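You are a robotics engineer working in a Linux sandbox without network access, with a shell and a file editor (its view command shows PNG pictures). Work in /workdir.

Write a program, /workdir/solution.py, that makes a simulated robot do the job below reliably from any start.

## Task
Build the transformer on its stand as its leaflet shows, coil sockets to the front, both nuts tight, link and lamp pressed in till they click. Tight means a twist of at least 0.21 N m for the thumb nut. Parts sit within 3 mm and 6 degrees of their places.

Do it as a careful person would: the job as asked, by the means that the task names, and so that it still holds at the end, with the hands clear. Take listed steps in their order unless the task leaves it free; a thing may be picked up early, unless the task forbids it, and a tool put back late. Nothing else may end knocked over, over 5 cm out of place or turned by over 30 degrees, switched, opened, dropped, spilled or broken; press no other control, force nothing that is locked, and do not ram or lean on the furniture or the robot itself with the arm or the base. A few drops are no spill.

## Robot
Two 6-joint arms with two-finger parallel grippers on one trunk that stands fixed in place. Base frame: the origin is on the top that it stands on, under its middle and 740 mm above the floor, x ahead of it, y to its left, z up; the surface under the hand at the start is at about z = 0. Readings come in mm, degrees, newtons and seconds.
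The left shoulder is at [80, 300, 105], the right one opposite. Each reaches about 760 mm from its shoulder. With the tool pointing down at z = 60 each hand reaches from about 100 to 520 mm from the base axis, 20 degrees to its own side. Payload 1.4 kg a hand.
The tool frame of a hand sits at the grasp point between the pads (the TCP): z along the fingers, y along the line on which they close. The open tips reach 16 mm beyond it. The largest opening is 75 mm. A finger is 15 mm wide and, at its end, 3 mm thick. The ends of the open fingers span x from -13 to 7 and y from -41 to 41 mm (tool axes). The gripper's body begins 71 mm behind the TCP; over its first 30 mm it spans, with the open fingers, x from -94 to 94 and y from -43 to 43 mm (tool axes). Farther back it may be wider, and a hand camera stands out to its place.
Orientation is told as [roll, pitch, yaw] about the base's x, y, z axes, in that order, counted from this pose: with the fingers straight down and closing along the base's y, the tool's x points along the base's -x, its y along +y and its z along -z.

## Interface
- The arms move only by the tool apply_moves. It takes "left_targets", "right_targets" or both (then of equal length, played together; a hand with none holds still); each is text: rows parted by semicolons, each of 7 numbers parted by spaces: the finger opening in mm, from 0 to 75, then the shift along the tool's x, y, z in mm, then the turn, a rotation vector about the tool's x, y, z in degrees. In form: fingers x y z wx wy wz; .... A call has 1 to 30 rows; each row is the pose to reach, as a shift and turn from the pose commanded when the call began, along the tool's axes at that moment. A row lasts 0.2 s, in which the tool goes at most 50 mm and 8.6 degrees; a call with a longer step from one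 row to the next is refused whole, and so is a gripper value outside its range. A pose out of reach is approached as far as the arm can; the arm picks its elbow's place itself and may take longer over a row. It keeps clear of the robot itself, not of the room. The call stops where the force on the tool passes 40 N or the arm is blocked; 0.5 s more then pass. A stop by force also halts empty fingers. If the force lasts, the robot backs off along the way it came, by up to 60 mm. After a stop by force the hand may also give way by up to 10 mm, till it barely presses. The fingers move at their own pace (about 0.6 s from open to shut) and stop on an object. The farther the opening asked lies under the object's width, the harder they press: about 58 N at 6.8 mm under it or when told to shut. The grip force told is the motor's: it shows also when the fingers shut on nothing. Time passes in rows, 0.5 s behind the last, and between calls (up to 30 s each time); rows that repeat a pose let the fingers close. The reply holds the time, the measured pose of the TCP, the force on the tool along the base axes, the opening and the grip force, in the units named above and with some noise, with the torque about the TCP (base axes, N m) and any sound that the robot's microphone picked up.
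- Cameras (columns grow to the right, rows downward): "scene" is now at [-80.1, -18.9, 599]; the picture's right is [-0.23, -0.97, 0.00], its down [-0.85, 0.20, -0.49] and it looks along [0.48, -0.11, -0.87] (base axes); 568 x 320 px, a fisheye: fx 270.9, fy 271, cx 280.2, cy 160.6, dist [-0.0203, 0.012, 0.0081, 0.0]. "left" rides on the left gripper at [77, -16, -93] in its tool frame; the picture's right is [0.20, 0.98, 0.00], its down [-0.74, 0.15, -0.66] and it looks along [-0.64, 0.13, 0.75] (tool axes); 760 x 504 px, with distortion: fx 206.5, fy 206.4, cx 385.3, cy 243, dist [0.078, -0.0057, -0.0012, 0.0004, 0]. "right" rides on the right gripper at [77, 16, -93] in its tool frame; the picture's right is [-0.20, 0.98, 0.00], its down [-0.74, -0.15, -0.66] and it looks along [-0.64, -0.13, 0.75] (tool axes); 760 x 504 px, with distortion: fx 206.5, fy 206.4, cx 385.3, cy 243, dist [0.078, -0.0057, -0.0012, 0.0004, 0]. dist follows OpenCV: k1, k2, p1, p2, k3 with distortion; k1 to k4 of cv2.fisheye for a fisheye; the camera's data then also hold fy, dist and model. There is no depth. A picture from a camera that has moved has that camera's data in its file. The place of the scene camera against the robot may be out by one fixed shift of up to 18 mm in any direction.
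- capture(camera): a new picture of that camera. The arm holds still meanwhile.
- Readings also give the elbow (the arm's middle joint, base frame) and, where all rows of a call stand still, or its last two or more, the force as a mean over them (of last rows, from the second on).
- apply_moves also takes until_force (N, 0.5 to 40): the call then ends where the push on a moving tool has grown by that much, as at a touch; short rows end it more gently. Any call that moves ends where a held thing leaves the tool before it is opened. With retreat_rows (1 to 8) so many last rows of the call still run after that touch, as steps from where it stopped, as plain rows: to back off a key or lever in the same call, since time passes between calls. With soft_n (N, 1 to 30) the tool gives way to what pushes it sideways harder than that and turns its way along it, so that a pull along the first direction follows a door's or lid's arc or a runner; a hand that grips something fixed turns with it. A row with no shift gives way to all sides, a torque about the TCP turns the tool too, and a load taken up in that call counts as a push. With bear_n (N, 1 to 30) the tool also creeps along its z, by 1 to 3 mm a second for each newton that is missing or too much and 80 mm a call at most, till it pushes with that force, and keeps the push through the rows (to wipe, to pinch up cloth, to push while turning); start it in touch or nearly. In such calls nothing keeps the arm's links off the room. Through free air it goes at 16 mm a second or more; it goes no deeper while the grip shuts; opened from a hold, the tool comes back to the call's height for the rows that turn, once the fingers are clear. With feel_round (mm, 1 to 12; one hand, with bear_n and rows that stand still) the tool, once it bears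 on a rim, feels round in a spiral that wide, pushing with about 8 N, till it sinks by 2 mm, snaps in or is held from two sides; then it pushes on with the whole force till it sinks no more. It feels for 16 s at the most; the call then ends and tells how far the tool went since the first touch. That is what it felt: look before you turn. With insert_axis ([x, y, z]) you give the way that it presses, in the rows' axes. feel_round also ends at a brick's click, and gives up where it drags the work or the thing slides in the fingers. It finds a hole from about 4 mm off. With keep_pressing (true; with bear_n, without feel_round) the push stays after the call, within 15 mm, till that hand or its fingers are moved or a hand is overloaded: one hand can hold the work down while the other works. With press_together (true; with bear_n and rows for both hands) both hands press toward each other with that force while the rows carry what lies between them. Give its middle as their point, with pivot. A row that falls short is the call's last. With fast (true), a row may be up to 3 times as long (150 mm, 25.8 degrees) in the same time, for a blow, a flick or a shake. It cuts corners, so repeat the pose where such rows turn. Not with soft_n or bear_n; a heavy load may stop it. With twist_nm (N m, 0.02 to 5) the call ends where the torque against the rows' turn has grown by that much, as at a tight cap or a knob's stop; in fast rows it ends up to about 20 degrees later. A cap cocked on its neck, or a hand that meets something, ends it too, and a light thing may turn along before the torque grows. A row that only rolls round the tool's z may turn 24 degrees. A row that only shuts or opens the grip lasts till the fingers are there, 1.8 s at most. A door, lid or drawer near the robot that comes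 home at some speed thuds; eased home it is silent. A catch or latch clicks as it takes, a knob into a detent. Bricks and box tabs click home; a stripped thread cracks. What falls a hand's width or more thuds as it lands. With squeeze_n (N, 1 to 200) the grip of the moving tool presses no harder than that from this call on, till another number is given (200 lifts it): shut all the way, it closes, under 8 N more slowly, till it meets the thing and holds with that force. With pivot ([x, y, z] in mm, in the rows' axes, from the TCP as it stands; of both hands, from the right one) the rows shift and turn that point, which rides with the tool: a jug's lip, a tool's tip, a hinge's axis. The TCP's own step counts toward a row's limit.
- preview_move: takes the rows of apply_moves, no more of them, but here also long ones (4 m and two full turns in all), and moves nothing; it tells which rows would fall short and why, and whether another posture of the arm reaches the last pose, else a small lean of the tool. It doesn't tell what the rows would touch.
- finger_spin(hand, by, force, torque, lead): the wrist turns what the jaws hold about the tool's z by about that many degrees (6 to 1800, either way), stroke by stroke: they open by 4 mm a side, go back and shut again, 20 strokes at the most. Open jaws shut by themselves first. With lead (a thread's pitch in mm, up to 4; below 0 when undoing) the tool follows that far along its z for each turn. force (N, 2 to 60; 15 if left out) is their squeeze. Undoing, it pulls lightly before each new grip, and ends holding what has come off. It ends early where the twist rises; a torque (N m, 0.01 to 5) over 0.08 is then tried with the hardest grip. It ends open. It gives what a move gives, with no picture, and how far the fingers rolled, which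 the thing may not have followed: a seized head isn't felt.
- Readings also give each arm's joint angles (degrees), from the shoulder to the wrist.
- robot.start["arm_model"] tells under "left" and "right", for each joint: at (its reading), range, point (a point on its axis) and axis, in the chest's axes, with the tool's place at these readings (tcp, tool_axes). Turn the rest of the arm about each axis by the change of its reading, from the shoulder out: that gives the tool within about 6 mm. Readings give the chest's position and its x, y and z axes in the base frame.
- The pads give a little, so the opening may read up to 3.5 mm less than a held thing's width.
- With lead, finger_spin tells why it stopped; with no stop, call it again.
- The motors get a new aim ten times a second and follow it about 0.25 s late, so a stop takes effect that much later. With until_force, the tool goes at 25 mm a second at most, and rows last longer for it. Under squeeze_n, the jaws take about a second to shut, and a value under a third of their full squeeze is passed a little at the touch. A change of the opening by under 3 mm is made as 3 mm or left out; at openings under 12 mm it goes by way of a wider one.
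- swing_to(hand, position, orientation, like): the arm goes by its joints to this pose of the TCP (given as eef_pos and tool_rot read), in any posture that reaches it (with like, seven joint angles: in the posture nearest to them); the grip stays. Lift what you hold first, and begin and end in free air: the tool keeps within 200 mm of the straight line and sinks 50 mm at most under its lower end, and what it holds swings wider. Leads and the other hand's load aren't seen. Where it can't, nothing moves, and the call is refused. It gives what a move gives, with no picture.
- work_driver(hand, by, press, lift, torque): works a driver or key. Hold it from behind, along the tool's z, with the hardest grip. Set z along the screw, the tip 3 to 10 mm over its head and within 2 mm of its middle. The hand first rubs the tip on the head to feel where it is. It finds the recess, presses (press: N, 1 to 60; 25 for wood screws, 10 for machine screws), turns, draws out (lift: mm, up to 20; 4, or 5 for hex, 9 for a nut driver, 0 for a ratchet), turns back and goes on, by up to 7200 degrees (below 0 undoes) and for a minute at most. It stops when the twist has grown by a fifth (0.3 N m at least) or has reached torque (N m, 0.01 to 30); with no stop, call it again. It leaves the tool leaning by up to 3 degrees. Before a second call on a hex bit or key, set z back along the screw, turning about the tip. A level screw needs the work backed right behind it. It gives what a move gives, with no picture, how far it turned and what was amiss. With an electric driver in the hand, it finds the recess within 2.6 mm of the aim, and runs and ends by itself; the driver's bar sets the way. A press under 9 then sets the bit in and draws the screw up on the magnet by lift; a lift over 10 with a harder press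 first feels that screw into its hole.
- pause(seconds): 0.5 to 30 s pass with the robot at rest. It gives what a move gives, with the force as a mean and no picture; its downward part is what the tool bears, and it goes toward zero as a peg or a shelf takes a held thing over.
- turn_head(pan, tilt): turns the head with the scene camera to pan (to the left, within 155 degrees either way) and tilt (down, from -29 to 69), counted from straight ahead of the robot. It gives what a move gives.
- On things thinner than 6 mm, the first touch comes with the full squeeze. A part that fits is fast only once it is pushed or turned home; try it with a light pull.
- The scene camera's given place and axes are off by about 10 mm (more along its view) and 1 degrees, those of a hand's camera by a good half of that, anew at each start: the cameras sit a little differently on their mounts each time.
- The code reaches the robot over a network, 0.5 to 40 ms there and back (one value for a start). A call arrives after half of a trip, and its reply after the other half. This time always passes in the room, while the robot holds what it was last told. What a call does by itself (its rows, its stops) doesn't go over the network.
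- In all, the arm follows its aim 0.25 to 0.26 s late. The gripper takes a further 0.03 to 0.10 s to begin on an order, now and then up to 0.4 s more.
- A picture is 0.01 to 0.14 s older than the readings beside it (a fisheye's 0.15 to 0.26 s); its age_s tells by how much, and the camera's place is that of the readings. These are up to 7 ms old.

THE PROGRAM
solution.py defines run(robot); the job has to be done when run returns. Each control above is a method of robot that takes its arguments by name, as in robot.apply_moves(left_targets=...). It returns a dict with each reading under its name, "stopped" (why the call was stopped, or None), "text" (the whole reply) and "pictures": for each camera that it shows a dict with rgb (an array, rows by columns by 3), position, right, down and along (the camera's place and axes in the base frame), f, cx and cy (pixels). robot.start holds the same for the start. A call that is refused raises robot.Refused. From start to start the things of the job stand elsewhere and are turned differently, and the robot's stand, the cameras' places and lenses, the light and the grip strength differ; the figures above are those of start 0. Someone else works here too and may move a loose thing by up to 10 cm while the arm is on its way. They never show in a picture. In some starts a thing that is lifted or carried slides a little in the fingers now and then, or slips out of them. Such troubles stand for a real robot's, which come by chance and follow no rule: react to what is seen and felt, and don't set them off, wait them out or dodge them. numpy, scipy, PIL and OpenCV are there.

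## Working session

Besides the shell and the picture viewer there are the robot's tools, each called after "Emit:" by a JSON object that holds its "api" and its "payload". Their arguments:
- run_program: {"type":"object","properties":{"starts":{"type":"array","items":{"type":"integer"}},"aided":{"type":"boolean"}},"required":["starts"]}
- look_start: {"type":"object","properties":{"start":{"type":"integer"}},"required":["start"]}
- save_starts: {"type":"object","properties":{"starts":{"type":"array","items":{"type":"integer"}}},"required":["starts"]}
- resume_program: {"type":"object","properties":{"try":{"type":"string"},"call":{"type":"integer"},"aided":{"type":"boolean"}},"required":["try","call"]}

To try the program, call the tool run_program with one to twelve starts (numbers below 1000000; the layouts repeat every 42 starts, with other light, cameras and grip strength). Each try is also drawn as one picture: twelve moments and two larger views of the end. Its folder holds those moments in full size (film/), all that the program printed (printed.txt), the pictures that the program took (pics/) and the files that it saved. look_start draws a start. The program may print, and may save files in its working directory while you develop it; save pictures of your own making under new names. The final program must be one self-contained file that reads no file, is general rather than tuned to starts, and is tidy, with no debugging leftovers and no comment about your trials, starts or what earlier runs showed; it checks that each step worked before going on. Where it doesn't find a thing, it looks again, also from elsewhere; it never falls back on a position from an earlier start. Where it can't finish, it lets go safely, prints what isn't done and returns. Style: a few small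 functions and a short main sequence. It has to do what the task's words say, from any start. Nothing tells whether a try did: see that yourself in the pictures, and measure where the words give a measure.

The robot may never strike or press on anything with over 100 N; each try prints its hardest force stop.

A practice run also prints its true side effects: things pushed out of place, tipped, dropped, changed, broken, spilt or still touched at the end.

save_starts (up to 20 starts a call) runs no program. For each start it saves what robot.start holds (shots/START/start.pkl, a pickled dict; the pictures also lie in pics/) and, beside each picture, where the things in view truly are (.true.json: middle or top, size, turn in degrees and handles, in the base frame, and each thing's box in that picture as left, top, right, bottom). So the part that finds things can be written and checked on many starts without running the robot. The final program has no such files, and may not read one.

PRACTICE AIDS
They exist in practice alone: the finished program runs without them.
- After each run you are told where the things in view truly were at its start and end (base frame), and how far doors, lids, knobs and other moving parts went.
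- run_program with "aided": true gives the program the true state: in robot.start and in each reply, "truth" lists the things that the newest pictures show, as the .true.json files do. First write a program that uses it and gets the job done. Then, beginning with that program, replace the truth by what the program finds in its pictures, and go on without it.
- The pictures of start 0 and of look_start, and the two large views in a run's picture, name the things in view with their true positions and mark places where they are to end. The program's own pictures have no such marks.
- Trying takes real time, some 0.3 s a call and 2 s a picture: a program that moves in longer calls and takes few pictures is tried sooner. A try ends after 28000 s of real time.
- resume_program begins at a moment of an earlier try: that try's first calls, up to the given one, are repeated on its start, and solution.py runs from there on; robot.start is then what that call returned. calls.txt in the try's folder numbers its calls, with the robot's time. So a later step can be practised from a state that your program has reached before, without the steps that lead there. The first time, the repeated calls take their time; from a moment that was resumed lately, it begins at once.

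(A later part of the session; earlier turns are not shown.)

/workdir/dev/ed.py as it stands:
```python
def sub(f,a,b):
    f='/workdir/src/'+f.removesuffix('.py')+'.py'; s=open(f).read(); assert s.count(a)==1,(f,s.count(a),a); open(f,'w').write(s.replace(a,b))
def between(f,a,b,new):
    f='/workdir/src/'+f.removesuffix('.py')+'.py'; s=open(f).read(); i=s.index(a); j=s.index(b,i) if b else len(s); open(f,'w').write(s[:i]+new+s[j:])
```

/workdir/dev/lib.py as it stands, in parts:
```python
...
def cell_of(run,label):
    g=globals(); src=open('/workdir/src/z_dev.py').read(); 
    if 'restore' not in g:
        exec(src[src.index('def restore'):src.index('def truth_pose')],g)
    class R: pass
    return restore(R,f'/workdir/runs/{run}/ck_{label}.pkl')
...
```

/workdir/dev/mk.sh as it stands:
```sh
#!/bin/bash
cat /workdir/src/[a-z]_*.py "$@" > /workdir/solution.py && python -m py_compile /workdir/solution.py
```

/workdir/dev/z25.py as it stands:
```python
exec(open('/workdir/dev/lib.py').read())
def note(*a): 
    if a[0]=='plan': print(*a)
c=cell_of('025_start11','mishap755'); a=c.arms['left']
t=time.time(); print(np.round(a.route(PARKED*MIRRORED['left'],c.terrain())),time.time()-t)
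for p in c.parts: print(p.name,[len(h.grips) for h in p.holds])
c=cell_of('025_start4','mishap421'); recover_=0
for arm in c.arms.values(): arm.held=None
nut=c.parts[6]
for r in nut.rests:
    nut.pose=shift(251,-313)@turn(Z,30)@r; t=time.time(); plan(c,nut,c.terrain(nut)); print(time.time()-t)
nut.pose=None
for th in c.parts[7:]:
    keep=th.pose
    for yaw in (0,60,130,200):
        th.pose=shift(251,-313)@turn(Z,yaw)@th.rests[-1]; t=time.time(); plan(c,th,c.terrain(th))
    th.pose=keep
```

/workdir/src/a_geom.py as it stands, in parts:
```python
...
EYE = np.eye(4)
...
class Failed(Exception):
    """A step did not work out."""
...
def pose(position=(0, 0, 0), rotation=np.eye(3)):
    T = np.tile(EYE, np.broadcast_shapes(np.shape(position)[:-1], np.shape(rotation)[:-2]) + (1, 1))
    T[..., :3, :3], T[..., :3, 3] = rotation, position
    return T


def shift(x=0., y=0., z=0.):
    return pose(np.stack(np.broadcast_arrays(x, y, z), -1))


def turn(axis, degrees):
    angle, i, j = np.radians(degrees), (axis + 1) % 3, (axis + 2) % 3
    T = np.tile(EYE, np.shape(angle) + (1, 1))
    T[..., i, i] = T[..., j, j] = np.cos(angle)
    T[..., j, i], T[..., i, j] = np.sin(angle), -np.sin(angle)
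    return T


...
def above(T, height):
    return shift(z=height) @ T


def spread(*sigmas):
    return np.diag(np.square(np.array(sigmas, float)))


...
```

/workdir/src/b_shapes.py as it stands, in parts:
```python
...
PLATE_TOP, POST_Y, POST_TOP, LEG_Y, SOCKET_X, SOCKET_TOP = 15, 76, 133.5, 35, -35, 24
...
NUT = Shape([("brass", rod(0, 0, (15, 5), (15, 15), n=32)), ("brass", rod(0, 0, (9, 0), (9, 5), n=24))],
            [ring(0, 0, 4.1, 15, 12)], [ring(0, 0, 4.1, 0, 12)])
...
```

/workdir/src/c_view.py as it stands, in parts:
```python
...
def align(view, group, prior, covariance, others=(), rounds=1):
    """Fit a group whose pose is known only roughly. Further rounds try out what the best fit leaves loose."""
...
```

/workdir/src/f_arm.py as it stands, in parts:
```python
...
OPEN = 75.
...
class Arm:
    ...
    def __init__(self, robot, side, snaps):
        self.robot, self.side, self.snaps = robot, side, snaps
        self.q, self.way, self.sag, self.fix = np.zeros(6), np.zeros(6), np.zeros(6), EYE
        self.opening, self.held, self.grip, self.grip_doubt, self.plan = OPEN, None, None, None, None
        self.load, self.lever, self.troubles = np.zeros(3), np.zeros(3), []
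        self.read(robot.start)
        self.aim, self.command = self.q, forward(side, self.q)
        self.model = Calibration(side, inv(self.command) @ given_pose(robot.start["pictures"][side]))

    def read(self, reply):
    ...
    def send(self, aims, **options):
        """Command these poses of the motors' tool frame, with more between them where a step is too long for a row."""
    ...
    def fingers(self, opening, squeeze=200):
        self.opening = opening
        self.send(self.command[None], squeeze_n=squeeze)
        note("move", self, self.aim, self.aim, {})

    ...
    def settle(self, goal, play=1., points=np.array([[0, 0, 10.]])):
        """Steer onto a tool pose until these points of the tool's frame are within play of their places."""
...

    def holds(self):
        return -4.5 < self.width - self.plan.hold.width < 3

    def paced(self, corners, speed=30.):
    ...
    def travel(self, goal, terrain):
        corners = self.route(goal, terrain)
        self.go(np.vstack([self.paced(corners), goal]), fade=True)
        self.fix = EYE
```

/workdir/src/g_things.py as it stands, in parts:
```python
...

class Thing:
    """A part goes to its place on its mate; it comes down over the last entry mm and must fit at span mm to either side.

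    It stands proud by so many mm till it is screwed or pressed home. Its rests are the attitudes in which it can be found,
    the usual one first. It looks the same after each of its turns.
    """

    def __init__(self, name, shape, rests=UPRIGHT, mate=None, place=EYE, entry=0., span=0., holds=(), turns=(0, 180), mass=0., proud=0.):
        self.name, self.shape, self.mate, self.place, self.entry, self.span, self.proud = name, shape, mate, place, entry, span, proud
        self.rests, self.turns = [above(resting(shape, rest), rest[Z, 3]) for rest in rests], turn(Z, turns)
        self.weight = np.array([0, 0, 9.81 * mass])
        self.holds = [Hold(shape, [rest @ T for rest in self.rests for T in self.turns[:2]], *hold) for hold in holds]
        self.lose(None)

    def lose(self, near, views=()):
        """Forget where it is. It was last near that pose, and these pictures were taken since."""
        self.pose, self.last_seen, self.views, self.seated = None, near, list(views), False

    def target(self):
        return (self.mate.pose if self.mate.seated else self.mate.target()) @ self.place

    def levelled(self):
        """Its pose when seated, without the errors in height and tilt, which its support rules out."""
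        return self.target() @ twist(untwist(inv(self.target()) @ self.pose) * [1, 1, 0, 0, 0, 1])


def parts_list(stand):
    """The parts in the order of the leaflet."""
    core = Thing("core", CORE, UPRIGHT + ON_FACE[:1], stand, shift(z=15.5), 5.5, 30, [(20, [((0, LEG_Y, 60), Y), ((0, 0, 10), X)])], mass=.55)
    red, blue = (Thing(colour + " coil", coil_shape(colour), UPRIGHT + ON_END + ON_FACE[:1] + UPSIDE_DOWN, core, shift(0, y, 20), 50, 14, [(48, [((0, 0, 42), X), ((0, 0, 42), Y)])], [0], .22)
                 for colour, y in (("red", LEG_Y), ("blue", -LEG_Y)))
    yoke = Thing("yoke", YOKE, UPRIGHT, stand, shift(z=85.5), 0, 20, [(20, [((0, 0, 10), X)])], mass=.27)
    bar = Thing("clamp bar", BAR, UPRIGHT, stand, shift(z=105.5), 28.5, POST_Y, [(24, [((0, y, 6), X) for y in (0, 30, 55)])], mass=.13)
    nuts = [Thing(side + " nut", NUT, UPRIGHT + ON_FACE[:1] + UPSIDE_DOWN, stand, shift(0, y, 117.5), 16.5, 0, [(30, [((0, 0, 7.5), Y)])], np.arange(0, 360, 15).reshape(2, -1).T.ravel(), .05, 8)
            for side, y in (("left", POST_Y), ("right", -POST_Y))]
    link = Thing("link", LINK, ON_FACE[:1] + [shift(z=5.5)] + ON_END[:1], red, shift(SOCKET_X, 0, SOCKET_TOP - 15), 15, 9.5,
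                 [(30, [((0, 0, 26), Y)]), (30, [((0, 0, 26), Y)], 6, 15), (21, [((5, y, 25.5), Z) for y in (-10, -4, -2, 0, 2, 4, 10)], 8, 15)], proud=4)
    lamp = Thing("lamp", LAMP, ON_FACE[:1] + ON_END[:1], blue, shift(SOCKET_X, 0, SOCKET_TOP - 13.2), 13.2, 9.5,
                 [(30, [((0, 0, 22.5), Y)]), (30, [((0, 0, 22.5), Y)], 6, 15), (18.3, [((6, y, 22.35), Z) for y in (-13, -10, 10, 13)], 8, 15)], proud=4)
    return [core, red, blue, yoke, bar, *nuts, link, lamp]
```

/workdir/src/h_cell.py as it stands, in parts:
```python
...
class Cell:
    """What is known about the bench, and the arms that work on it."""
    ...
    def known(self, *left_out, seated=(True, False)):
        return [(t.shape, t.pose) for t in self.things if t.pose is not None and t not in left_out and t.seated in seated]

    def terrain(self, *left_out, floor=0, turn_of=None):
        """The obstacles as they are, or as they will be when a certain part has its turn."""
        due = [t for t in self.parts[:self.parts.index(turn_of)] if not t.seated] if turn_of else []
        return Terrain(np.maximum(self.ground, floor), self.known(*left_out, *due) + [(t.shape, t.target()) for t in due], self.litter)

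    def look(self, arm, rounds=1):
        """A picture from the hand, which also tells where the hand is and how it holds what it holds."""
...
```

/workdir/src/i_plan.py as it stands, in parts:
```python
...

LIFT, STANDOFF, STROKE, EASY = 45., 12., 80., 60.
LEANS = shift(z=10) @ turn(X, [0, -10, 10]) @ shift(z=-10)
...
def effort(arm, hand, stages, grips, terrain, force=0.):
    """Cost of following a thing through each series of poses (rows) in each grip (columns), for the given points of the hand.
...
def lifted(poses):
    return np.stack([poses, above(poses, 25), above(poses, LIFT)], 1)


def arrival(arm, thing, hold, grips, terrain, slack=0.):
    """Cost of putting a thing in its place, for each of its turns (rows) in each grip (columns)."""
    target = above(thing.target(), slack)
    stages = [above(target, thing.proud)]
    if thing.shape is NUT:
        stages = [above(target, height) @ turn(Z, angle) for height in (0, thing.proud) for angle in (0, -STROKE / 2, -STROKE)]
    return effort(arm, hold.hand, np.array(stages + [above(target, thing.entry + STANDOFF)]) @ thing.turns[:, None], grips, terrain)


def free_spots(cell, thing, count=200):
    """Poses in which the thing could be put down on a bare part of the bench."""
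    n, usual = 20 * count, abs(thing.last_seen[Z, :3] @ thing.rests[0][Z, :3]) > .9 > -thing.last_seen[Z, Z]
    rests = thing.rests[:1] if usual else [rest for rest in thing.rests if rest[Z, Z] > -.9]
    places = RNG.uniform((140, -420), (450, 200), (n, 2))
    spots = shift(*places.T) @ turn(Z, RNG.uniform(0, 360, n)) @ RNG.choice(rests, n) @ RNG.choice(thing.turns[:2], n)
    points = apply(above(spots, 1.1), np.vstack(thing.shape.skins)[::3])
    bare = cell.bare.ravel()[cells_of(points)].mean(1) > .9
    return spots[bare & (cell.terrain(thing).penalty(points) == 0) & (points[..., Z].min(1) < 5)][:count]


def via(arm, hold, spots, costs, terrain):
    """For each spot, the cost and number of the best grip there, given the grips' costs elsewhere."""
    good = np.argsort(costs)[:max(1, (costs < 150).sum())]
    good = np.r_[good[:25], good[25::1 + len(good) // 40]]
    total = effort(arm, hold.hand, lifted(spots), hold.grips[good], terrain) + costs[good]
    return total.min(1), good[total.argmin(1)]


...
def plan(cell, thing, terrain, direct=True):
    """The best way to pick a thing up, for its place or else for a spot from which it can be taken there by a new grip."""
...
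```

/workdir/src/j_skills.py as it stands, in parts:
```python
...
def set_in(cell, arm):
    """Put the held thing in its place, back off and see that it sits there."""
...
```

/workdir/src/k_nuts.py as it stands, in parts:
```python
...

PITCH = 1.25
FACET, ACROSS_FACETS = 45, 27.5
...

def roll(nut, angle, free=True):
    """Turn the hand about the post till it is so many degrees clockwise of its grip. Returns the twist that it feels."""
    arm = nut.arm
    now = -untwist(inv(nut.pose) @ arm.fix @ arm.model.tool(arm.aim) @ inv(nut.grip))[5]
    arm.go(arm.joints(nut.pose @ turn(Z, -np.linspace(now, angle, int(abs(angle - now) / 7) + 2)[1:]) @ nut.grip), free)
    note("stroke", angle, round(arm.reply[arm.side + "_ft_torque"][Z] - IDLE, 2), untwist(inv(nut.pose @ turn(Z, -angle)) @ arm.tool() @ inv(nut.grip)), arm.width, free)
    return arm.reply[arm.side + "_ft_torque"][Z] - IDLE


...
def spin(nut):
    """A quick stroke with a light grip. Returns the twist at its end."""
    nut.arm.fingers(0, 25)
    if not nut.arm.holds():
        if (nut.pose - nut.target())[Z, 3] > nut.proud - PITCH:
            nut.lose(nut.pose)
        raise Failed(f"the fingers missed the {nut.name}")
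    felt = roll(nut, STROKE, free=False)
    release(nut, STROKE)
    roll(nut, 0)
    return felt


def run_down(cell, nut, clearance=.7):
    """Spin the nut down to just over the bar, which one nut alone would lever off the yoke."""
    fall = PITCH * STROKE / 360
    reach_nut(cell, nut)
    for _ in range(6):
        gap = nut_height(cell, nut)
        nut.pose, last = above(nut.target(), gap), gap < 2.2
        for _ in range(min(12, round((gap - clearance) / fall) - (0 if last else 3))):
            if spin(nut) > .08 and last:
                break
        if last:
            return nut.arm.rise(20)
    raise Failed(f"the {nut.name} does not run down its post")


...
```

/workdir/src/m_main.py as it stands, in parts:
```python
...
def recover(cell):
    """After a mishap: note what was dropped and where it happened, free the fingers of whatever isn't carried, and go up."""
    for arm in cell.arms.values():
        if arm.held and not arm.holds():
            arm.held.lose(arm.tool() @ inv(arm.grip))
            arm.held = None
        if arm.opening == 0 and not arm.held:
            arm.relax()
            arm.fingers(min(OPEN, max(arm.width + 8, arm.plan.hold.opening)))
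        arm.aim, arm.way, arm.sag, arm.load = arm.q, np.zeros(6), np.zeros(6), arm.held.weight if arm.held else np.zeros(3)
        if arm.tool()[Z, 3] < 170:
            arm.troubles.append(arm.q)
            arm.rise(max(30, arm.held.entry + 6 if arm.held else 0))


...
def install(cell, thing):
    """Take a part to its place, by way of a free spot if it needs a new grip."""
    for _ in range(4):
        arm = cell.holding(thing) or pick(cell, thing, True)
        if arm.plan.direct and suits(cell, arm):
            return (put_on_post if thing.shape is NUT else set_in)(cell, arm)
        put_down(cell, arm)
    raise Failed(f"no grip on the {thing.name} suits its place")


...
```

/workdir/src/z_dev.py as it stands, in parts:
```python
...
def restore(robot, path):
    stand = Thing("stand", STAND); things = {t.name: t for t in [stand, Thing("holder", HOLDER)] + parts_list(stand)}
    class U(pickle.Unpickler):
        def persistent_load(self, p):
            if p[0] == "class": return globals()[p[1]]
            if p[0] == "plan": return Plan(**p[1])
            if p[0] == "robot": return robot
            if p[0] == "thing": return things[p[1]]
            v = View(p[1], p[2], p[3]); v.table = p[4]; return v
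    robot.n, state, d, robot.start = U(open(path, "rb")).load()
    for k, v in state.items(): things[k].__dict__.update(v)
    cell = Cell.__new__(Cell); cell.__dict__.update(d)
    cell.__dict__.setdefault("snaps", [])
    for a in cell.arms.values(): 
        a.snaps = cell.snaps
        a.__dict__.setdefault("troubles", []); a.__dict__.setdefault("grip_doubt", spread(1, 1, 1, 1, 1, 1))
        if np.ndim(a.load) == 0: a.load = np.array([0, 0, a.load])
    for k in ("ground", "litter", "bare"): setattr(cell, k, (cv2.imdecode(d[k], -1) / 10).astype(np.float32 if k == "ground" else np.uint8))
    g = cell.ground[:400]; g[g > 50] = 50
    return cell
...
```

```bash
cd /workdir; cat > /tmp/e3.py <<'EOF'
exec(open('/workdir/dev/ed.py').read())
between('i_plan','def via(','def onward','''def via(arm, hold, spots, costs, terrain):
    """For each spot, the cost and number of the best grip there, given the grips' costs elsewhere."""
    least, grips, ups = np.zeros(len(spots)), np.zeros(len(spots), int), spots[:, Z, :3].round()
    for up in np.unique(ups, axis=0):
        good, k = np.argsort(np.where(hold.grips[:, :3, Z] @ up < -.55, costs, np.inf))[:40], (ups == up).all(1)
        total = effort(arm, hold.hand, lifted(spots[k]), hold.grips[good], terrain) + costs[good]
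        least[k], grips[k] = total.min(1), good[total.argmin(1)]
    return least, grips


''')
EOF
python /tmp/e3.py; export OMP_NUM_THREADS=1; python dev/z25.py | tail -14
```

```text
plan right nut 14.0 right 0 [-0.87  0.5  -0.    0.13  0.22 -0.97 -2.2  -3.81 23.92] 0.0 True
2.7695066928863525
plan right nut 34.0 right 0 [ -0.87   0.5   -0.     0.48   0.84  -0.26  -8.21 -14.22  11.9 ] 0.0 True
2.473433017730713
plan right nut inf right 0 [ 0.  1.  0.  0.  0.  1.  0.  0. -3.] 0.0 True
5.201245069503784
plan link 529.0 right 2 [  0.   -0.   -1.    0.    1.   -0.    5.  -19.   25.5] 0.0 False
plan link 70.0 right 2 [  0.     0.    -1.    -0.79   0.61  -0.    14.92 -17.61  25.5 ] 0.0 False
plan link 74.0 right 2 [-0.    0.   -1.   -0.71 -0.71  0.   13.84 18.84 25.5 ] 0.0 False
plan link 523.0 right 2 [ 0.    0.    1.    0.13 -0.99  0.    3.37 16.39 25.5 ] 0.0 False
plan lamp 524.0 right 2 [  0.    -0.    -1.     0.13   0.99  -0.     4.37 -25.39  22.35] 0.0 False
plan lamp 61.0 right 2 [  0.     0.     1.    -0.71   0.71  -0.    14.84 -21.84  22.35] 0.0 False
plan lamp 76.0 right 2 [ 0.    0.    1.   -0.79 -0.61  0.   17.5  18.83 22.35] 0.0 False
plan lamp 523.0 right 2 [  0.     0.     1.     0.     1.    -0.     6.   -22.5   22.35] 0.0 False
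```

```bash
cd /workdir; export OMP_NUM_THREADS=1; cat > dev/z26.py <<'EOF'
exec(open('/workdir/dev/lib.py').read())
c=cell_of('025_start4','mishap421')
for arm in c.arms.values(): arm.held=None
arm=c.arms['right']; nut=c.parts[6]; h=nut.holds[0]; t=c.terrain(nut)
nut.pose=nut.last_seen=shift(251,-313)@nut.rests[2]
cost=effort(arm,h.hand,lifted(nut.pose@nut.turns),h.grips,t).min(0)+h.costs
spots=free_spots(c,nut); print(np.unique(spots[:,Z,:3].round(),axis=0,return_counts=True))
k=np.flatnonzero(np.isfinite(cost)&(abs(h.grips[:,0,2])>.6))
e=effort(arm,h.hand,lifted(spots),h.grips[k],t)
for i,j in enumerate(k): print(h.grips[j,:3,2],h.grips[j,:3,3],h.grips[j,:3,1],cost[j],e[:,i].min())
EOF
python dev/z26.py
```

```text
(array([[-1.,  0.,  0.],
       [ 0.,  0.,  1.],
       [ 1.,  0.,  0.]]), array([47, 95, 58]))
[0.61 0.   0.79] [-8.83  0.   -4.  ] [0. 1. 0.] 14.801932270455191 inf
[0.61 0.   0.79] [-8.83  0.   -4.  ] [-0. -1.  0.] 12.966648667517932 inf
[0.71 0.   0.71] [-10.25   0.    -2.75] [-0. -1.  0.] 13.786851939827528 inf
[-0.71  0.    0.71] [10.25  0.   -2.75] [0. 1. 0.] 13.786851939827526 inf
[-0.61  0.    0.79] [ 8.83  0.   -4.  ] [0. 1. 0.] 12.966648667517926 inf
[-0.61  0.    0.79] [ 8.83  0.   -4.  ] [-0. -1. -0.] 14.801932270455191 inf
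```

```bash
cd /workdir; cat > /tmp/e4.py <<'EOF'
exec(open('/workdir/dev/ed.py').read())
between('i_plan','def arrival(','def free_spots','''def arrival(arm, thing, hold, grips, terrain, slack=0.):
    """Cost of putting a thing in its place, for each of its turns (rows) in each grip (columns)."""
    stages = above(thing.target(), slack + np.array([thing.proud, thing.entry + STANDOFF]))
    return effort(arm, hold.hand, stages @ thing.turns[:, None], grips, terrain)


''')
sub('i_plan','LIFT, STANDOFF, STROKE, EASY = 45., 12., 80., 60.','LIFT, STANDOFF, EASY = 45., 12., 60.')
between('g_things','    nuts = [','    link = ','''    nuts = [Nut(side + " nut", stand, y) for side, y in (("left", POST_Y), ("right", -POST_Y))]
''')
sub('g_things','def parts_list(stand):','''class Nut(Thing):
    """A thumb nut, with the arm and grip that turn it, the angle of its facets and the bias in its measured height.

    One that lies hub up is first stood on its rim, where the hand can bring it only with a slight lean.
    """

    def __init__(self, name, stand, y):
        rests, turns = turn(Y, [0, 90, 96, 180]), np.arange(0, 360, 15).reshape(2, -1).T.ravel()
        super().__init__(name, NUT, rests, stand, shift(0, y, 117.5), 16.5, 0, [(30, [((0, 0, 7.5), Y)])], turns, .05, 8)
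        self.arm, self.grip, self.angle, self.bias = None, None, 0., 0.


def parts_list(stand):''')
between('k_nuts','PITCH = 1.25','def roll(','''PITCH, STROKE = 1.25, 80.
FACET, ACROSS_FACETS = 45, 27.5
IDLE, SNUG, TIGHT = .09, .12, .45


def nut_height(cell, nut):
    """Look how high the nut is over its place. If it is not made out, go by the turns that it was given."""
    fit = align(cell.look(nut.arm), [(NUT, EYE)], nut.pose, spread(.2, .2, 2, .1, .1, .1), cell.known(nut))
    note("gap", round(fit.share, 2), round(fit.pose[Z, 3] - nut.target()[Z, 3], 2))
    return (fit.pose[Z, 3] - nut.bias if fit.share > .38 else nut.pose[Z, 3]) - nut.target()[Z, 3]


def choose_turning_grip(cell, nut):
    """An arm and an upright grip with room for whole strokes."""
    hold, terrain = nut.holds[0], cell.terrain(nut)
    tilts = np.degrees(np.arccos(-hold.grips[:, Z, Z].clip(-1, 1)))
    grips, costs = hold.grips[tilts < 47], (hold.costs + (tilts / 8) ** 2)[tilts < 47]
    stages = np.array([above(nut.target(), height) @ turn(Z, -angle) for height in (0, nut.proud, 28) for angle in (0, STROKE / 2, STROKE)])
    efforts = {arm: effort(arm, hold.hand, stages[:7] @ nut.turns[:, None], grips, terrain) + costs for arm in cell.arms.values()}
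    nut.arm = min(efforts, key=lambda arm: efforts[arm].min())
    turned, k = np.unravel_index(efforts[nut.arm].argmin(), efforts[nut.arm].shape)
    nut.grip = above(nut.turns[turned] @ grips[k], 1)
    note("turning", nut.name, efforts[nut.arm].min(), nut.arm.side, nut.grip[:3, 1:].T.ravel())
    if not np.isfinite(efforts[nut.arm].min()):
        nut.arm = None
        raise Failed(f"no hand can turn the {nut.name}")


def reach_nut(cell, nut):
    arm, tool = nut.arm, nut.pose @ nut.grip
    arm.opening = nut.holds[0].opening
    cell.travel(arm, above(tool, 20))
    cell.look(arm)
    arm.settle(above(tool, 14), 2)
    arm.settle(tool)


''')
sub('k_nuts','''    fall = PITCH * STROKE / 360
    reach_nut(cell, nut)
''','''    fall, fresh = PITCH * STROKE / 360, nut.arm is None
    if fresh:
        choose_turning_grip(cell, nut)
        nut.pose = above(nut.target(), nut.proud)
    reach_nut(cell, nut)
    if fresh:
        nut.bias = nut_height(cell, nut) - nut.proud
''')
sub('k_nuts','''    if not nut.arm.holds():''','''    if not nut.holds[0].matches(nut.arm.width):''')
sub('f_arm','''    def holds(self):
        return -4.5 < self.width - self.plan.hold.width < 3
''','''    def holds(self):
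        return self.plan.hold.matches(self.width)
''')
sub('g_things','''

class Thing:''','''
    def matches(self, width):
        return -4.5 < width - self.width < 3


class Thing:''')
sub('m_main','arm.fingers(min(OPEN, max(arm.width + 8, arm.plan.hold.opening)))','arm.fingers(min(OPEN, max(arm.width + 8, arm.last_opening)))')
sub('f_arm','''        self.opening = opening
        self.send(self.command[None]''','''        self.last_opening, self.opening = self.opening or self.last_opening, opening
        self.send(self.command[None]''')
sub('f_arm','''        self.opening, self.held, self.grip, self.grip_doubt, self.plan = OPEN, None, None, None, None
''','''        self.opening = self.last_opening = OPEN
        self.held = self.grip = self.grip_doubt = self.plan = None
''')
sub('m_main','return (put_on_post if thing.shape is NUT else set_in)(cell, arm)','return set_in(cell, arm)')
sub('z_dev','''a.snaps = cell.snaps''','''a.snaps = cell.snaps; a.__dict__.setdefault("last_opening", 40)''')
sub('z_dev','''    cell = Cell.__new__''','''    for t in things.values():
        if not t.seated and hasattr(t, "arm"): t.arm = None
    cell = Cell.__new__''')
EOF
python /tmp/e4.py; export OMP_NUM_THREADS=1; python dev/z25.py | tail -14|head -8; dev/mk.sh dev/x1.py; echo /workdir/runs/025_start4/ck_mishap421.pkl > dev/resume.txt
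```

```text
plan right nut 16.0 right 0 [-0.87  0.5   0.    0.48  0.84 -0.26 -5.07 -8.78 10.22] 0.0 True
2.373404026031494
plan right nut 18.0 right 0 [-0.87  0.5   0.    0.48  0.84 -0.26 -1.93 -3.35  8.54] 0.0 True
2.643045425415039
plan right nut 32.0 right 0 [-0.   -1.   -0.   -0.61  0.    0.79  8.83  0.   -4.  ] 0.0 False
6.384605407714844
plan link 529.0 right 2 [  0.   -0.   -1.    0.    1.   -0.    5.  -19.   25.5] 0.0 False
plan link 70.0 right 2 [  0.     0.    -1.    -0.79   0.61  -0.    14.92 -17.61  25.5 ] 0.0 False
```

Emit:
{"api": "resume_program", "payload": {"try": "025_start4", "call": 421, "aided": true}}

```text
start 4: the program ran to its end; ended at 1586 s after 510 calls; force stops 0; side effects: none; picture: runs/026_start4/film.png
truly, at the start (base frame, mm): iron core middle [453.0, 78.0, 35.0], turned -42.0 degrees; red coil middle [248.0, -181.0, 23.0], turned 59.0 degrees; blue coil middle [149.0, 40.0, 23.0], turned -91.0 degrees; iron yoke middle [138.0, -171.0, 10.0], turned -76.0 degrees; clamp bar middle [471.0, -73.0, 6.0], turned -89.0 degrees; thumb nut middle [296.0, 129.0, 8.0], turned 90.0 degrees; thumb nut middle [289.0, -317.0, 8.0], turned 21.0 degrees; yellow bridging link middle [410.0, -218.0, 24.0], turned -88.0 degrees; white lamp block middle [411.0, -324.0, 8.0], turned -88.0 degrees; green patch lead middle [368.0, 267.0, 3.0]; red patch lead middle [368.0, 345.0, 3.0]; small beech holder middle [411.0, -249.0, 10.0], turned -88.0 degrees; green banana plug middle [261.0, 287.0, 6.0], turned -90.0 degrees; red banana plug middle [261.0, 325.0, 6.0], turned -90.0 degrees; green banana plug middle [261.0, 247.0, 6.0], turned -90.0 degrees; red banana plug middle [261.0, 365.0, 6.0], turned -90.0 degrees
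truly, at the end (base frame, mm): iron core middle [335.0, -70.0, 51.0], turned -90.0 degrees; red coil middle [324.0, -35.0, 59.0], turned -90.0 degrees; blue coil middle [324.0, -105.0, 59.0], turned -90.0 degrees; iron yoke middle [336.0, -69.0, 96.0], turned -90.0 degrees; clamp bar middle [336.0, -69.0, 112.0], turned -90.0 degrees; thumb nut middle [335.0, 6.0, 125.0], turned 149.0 degrees; thumb nut middle [335.0, -146.0, 125.0], turned 67.0 degrees; yellow bridging link middle [300.0, -35.0, 63.0], turned -90.0 degrees; white lamp block middle [299.0, -106.0, 70.0], turned 89.0 degrees; three keycap middle [234.0, -494.0, 7.0], turned -67.0 degrees; five keycap middle [235.0, -441.0, 7.0], turned -114.0 degrees; equals keycap middle [288.0, -496.0, 7.0], turned -62.0 degrees; minus keycap middle [288.0, -438.0, 7.0], turned -70.0 degrees; red banana plug middle [261.0, 365.0, 6.0], turned -90.0 degrees; six keycap middle [338.0, -496.0, 7.0], turned -94.0 degrees; kit calculator case middle [340.0, -630.0, 18.0], turned -90.0 degrees
Mishap: the right nut is not where it was.
DONE
right[-0.2 -0.1 -0.6] link[-2.8 1. -1.2] lamp[ 0.4 -0.7 -2.1] [0, 0, 0] 156/0.2 78/0.13 12/0.51 68/0.59 6/0.53 4/0.46
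cpu 90 rss 431
```

```bash
cd /workdir; ls; ls src dev; wc -l src/*; cat dev/mk.sh; cat dev/x1.py; cat runs/026_start4/notes.txt | tail -60
```

```text
__pycache__
dev
pics
runs
shots
solution.py
src
start0
dev:
ba.py
ba24b.pkl
cal24.pkl
colours.pkl
e2.py
ed.py
exp_arm.py
fake.py
geo.py
kin.py
lib.py
m1.py
mk.sh
models.py
o1.txt
o2.txt
old
probe2.pkl
resume.txt
sheet.py
stands.pkl
u1.py
u10.py
u11.py
u12.py
u2.py
u3.py
u4.py
u5.py
u6.py
u7.py
u8.py
u9.py
v1.py
v2.py
v3.py
v4.py
v5.py
v6.py
v7.py
v8.py
v9.py
vis.py
w1.py
w2.py
w3.py
w4.py
x1.py
x2.py
x3.py
x4.py
x5.py
x6.py
x7.py
x8.py
x_aided.py
x_survey.py
y1.py
y2.py
y3.py
y4.py
y5.py
y6.py
y7.py
y8.py
z1.py
z10.py
z11.py
z12.py
z13.py
z14.py
z15.py
z16.py
z17.py
z18.py
z19.py
z2.py
z20.py
z21.py
z22.py
z23.py
z24.py
z25.py
z26.py
z3.py
z4.py
z5.py
z6.py
z7.py
z8.py
z9.py
zoom.py

src:
a_geom.py
b_shapes.py
c_view.py
d_find.py
e_terrain.py
f_arm.py
g_things.py
h_cell.py
i_plan.py
j_skills.py
k_nuts.py
m_main.py
z_dev.py
  152 src/a_geom.py
  133 src/b_shapes.py
  159 src/c_view.py
  230 src/d_find.py
   69 src/e_terrain.py
  277 src/f_arm.py
   80 src/g_things.py
  193 src/h_cell.py
   94 src/i_plan.py
  156 src/j_skills.py
  118 src/k_nuts.py
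  131 src/m_main.py
   96 src/z_dev.py
 1888 total
#!/bin/bash
cat /workdir/src/[a-z]_*.py "$@" > /workdir/solution.py && python -m py_compile /workdir/solution.py
def report(cell):
    tr = [truth_pose(x) for x in cell.robot.start.get("truth", []) + cell.robot.seen]; S = cell.stand.pose
    ys = np.array([-70, -120, -170, -270]); W = S @ inv(shift(335.5 if S[0, 3] > 305 else 285.5, ys[abs(ys - S[1, 3]).argmin()]))
    out = []
    for t in cell.things[1:]:
        d = [norm((apply(W @ p[1], t.shape.middle[None]) - apply(t.pose, t.shape.middle[None]))) for p in tr if p and p[0] in t.name.split() and t.pose is not None]
        f = [l for l in LOG if l[0] == "find" and l[1] == t.name]
        if len(f) > 2 or not d or min(d) > 4: out.append(f"{t.name.split()[0]} {f[-1][2]}x{len(f)}" + (" BAD" if not d or min(d) > 4 else ""))
    print(", ".join(out))
def body(robot, cell):
    if not cell:
        robot.seen = []; cap = robot._r.capture
        def capture(**k):
            robot.n += 1; r = cap(**k); robot.seen += r.get("truth", []); return r
        robot.capture = capture
        cell = Cell(robot); CELL.append(cell); get_bearings(cell); report(cell); checkpoint(cell, "survey")
    elif "mishap" in open("/workdir/dev/resume.txt").read(): recover(cell)
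    if not cell.parts[0].seated:
        for thing in cell.parts[4:5] + cell.parts[7:]: persist(bring_within_reach, cell, thing)
    cell.__dict__.setdefault("done", [t.name for t in cell.parts if t.seated])
    for thing in cell.parts:
        if thing.name == "link" and not hasattr(cell, "tight"):
            clamp(cell, cell.parts[6:4:-1])
            cell.tight = 1; checkpoint(cell, "tight")
        if thing.name in cell.done: continue
        persist(assemble, cell, thing); cell.done.append(thing.name)
        checkpoint(cell, thing.name.split()[0])
    persist(withdraw, cell)
    print("DONE")
def run(robot): session(robot, body)
track lamp 0.52 63 0.87 [ 0.03 -0.38 -0.16  0.11  0.   -0.12]
settle 0 [-0.15  0.26  0.92]
settle 3 [ 0.75 -0.26  1.33]
width 16.8
grip 0.54 [-1.45  0.77  3.07 -0.68 -0.96  0.75]
look 36 right 0.00 0 fix [0. 0. 0.]
grip 0.51 [-0.24 -0.14  0.29  0.2  -1.56  0.1 ]
look 37 right 0.45 153 fix [ 0.02 -0.05 -0.24]
settle 0 [ 0.15 -0.16  0.55]
lower 8.5 0 [ 0.15 -0.14  8.55]
lower 2.5 0 [-0.02 -0.38  2.69]
lower -2.0 0 [-0.22 -0.29 -1.78]
look 38 right 0.45 92 fix [-0.29  0.02 -0.2 ]
track lamp 0.65 89 0.83 [-0.09  2.19 -0.17 -2.96  0.15  0.24]
plan lamp 24.0 right 0 [  0.     1.     0.     0.97   0.    -0.26 -16.42   0.    26.9 ] 0.0 True
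look 39 right 0.60 53 fix [0. 0. 0.]
track lamp 0.83 106 0.84 [-0.02 -1.01  0.07  0.93 -0.01 -0.05]
settle 0 [ 1.49 -0.25  0.96]
look 40 right 0.59 46 fix [0. 0. 0.]
track lamp 0.73 95 0.72 [ 0.    0.3   0.06  0.01 -0.    0.04]
settle 1 [-0.53  0.36 -0.58]
settle 3 [0.04 0.18 0.34]
width 29.1
grip 0.69 [-0.22  0.39 -0.2  -0.26 -0.15  0.06]
look 41 right 0.64 57 fix [0. 0. 0.]
suits 11.48428755851408
grip 0.57 [ 0.02 -0.05  0.12 -0.01 -0.02  0.23]
look 42 right 0.46 449 fix [ 0.44 -0.27  0.24]
track blue coil 0.46 56 0.59 [ 0.11  0.41 -0.03  0.18 -0.16 -0.38]
miss [ 0.6  -0.51  6.45  0.35 -0.5   6.36]
settle 0 [ 0.41 -0.55 -0.91  0.46 -0.55 -0.86]
grip 0.63 [ 0.05 -0.05 -0.09 -0.02  0.2   0.15]
look 43 right 0.46 423 fix [ 0.42 -0.69 -0.09]
track blue coil 0.42 38 0.42 [-0.03  0.1  -0.04  0.06 -0.4  -0.11]
miss [ 0.25 -1.12 -1.34  0.26 -1.12 -1.25]
settle 1 [-0.14 -0.14 -0.61 -0.11 -0.14 -0.62]
lower 15.6 0 [-0.12 -0.12 15.58]
lower 9.6 0 [ 1.38  3.1  13.91]
lower 10.9 1 [ 1.99 -1.71 12.93]
lower 6.4 1 [ 2.1  -0.34 10.63]
lower 7.1 2 [ 2.71 -0.66 10.67]
lower 6.6 3 [ 3.69 -1.19 10.47]
lower 6.0 4 [ 3.79 -0.91  9.46]
lower 3.0 4 [ 1.77 -0.19  5.57]
inserted lamp 0
look 44 right 0.49 468 fix [ 0.5  -0.31 -0.15]
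track lamp 0.47 42 0.16 [ 0.39 -0.72 -2.12  0.45 -0.01  0.03]
seated lamp [ 0.39 -0.72 -2.12  0.45 -0.01  0.03]
pressing lamp 12.29780413968868 right 0.0 37.5
look 45 right 0.54 655 fix [0.12 0.15 0.13]
settle 0 [0.34 1.15 2.79]
look 46 right 0.54 655 fix [0.28 0.32 0.2 ]
settle 2 [-0.19  0.25 -0.3 ]
press 6 [ 1.54  0.64  0.06  0.1  -0.12 -0.51] [0.8, 1.9, 7.6]
press 9 [ 1.19  0.86 -0.35  0.09 -0.02 -0.33] [-0.1, 1.8, 8.6]
press 12 [ 0.89  0.79 -1.16  0.09  0.08 -0.3 ] [-2.7, -0.1, 8.7]
press 15 [ 1.07  0.74 -1.95  0.17 -0.01 -0.34] [-0.6, 2.1, 13.6]
said ['heard: snap']
press 18 [ 0.1  -0.46 -3.27 -0.15  0.27 -0.4 ] [-3.1, -1.7, 16.2]
ck lamp 929
```

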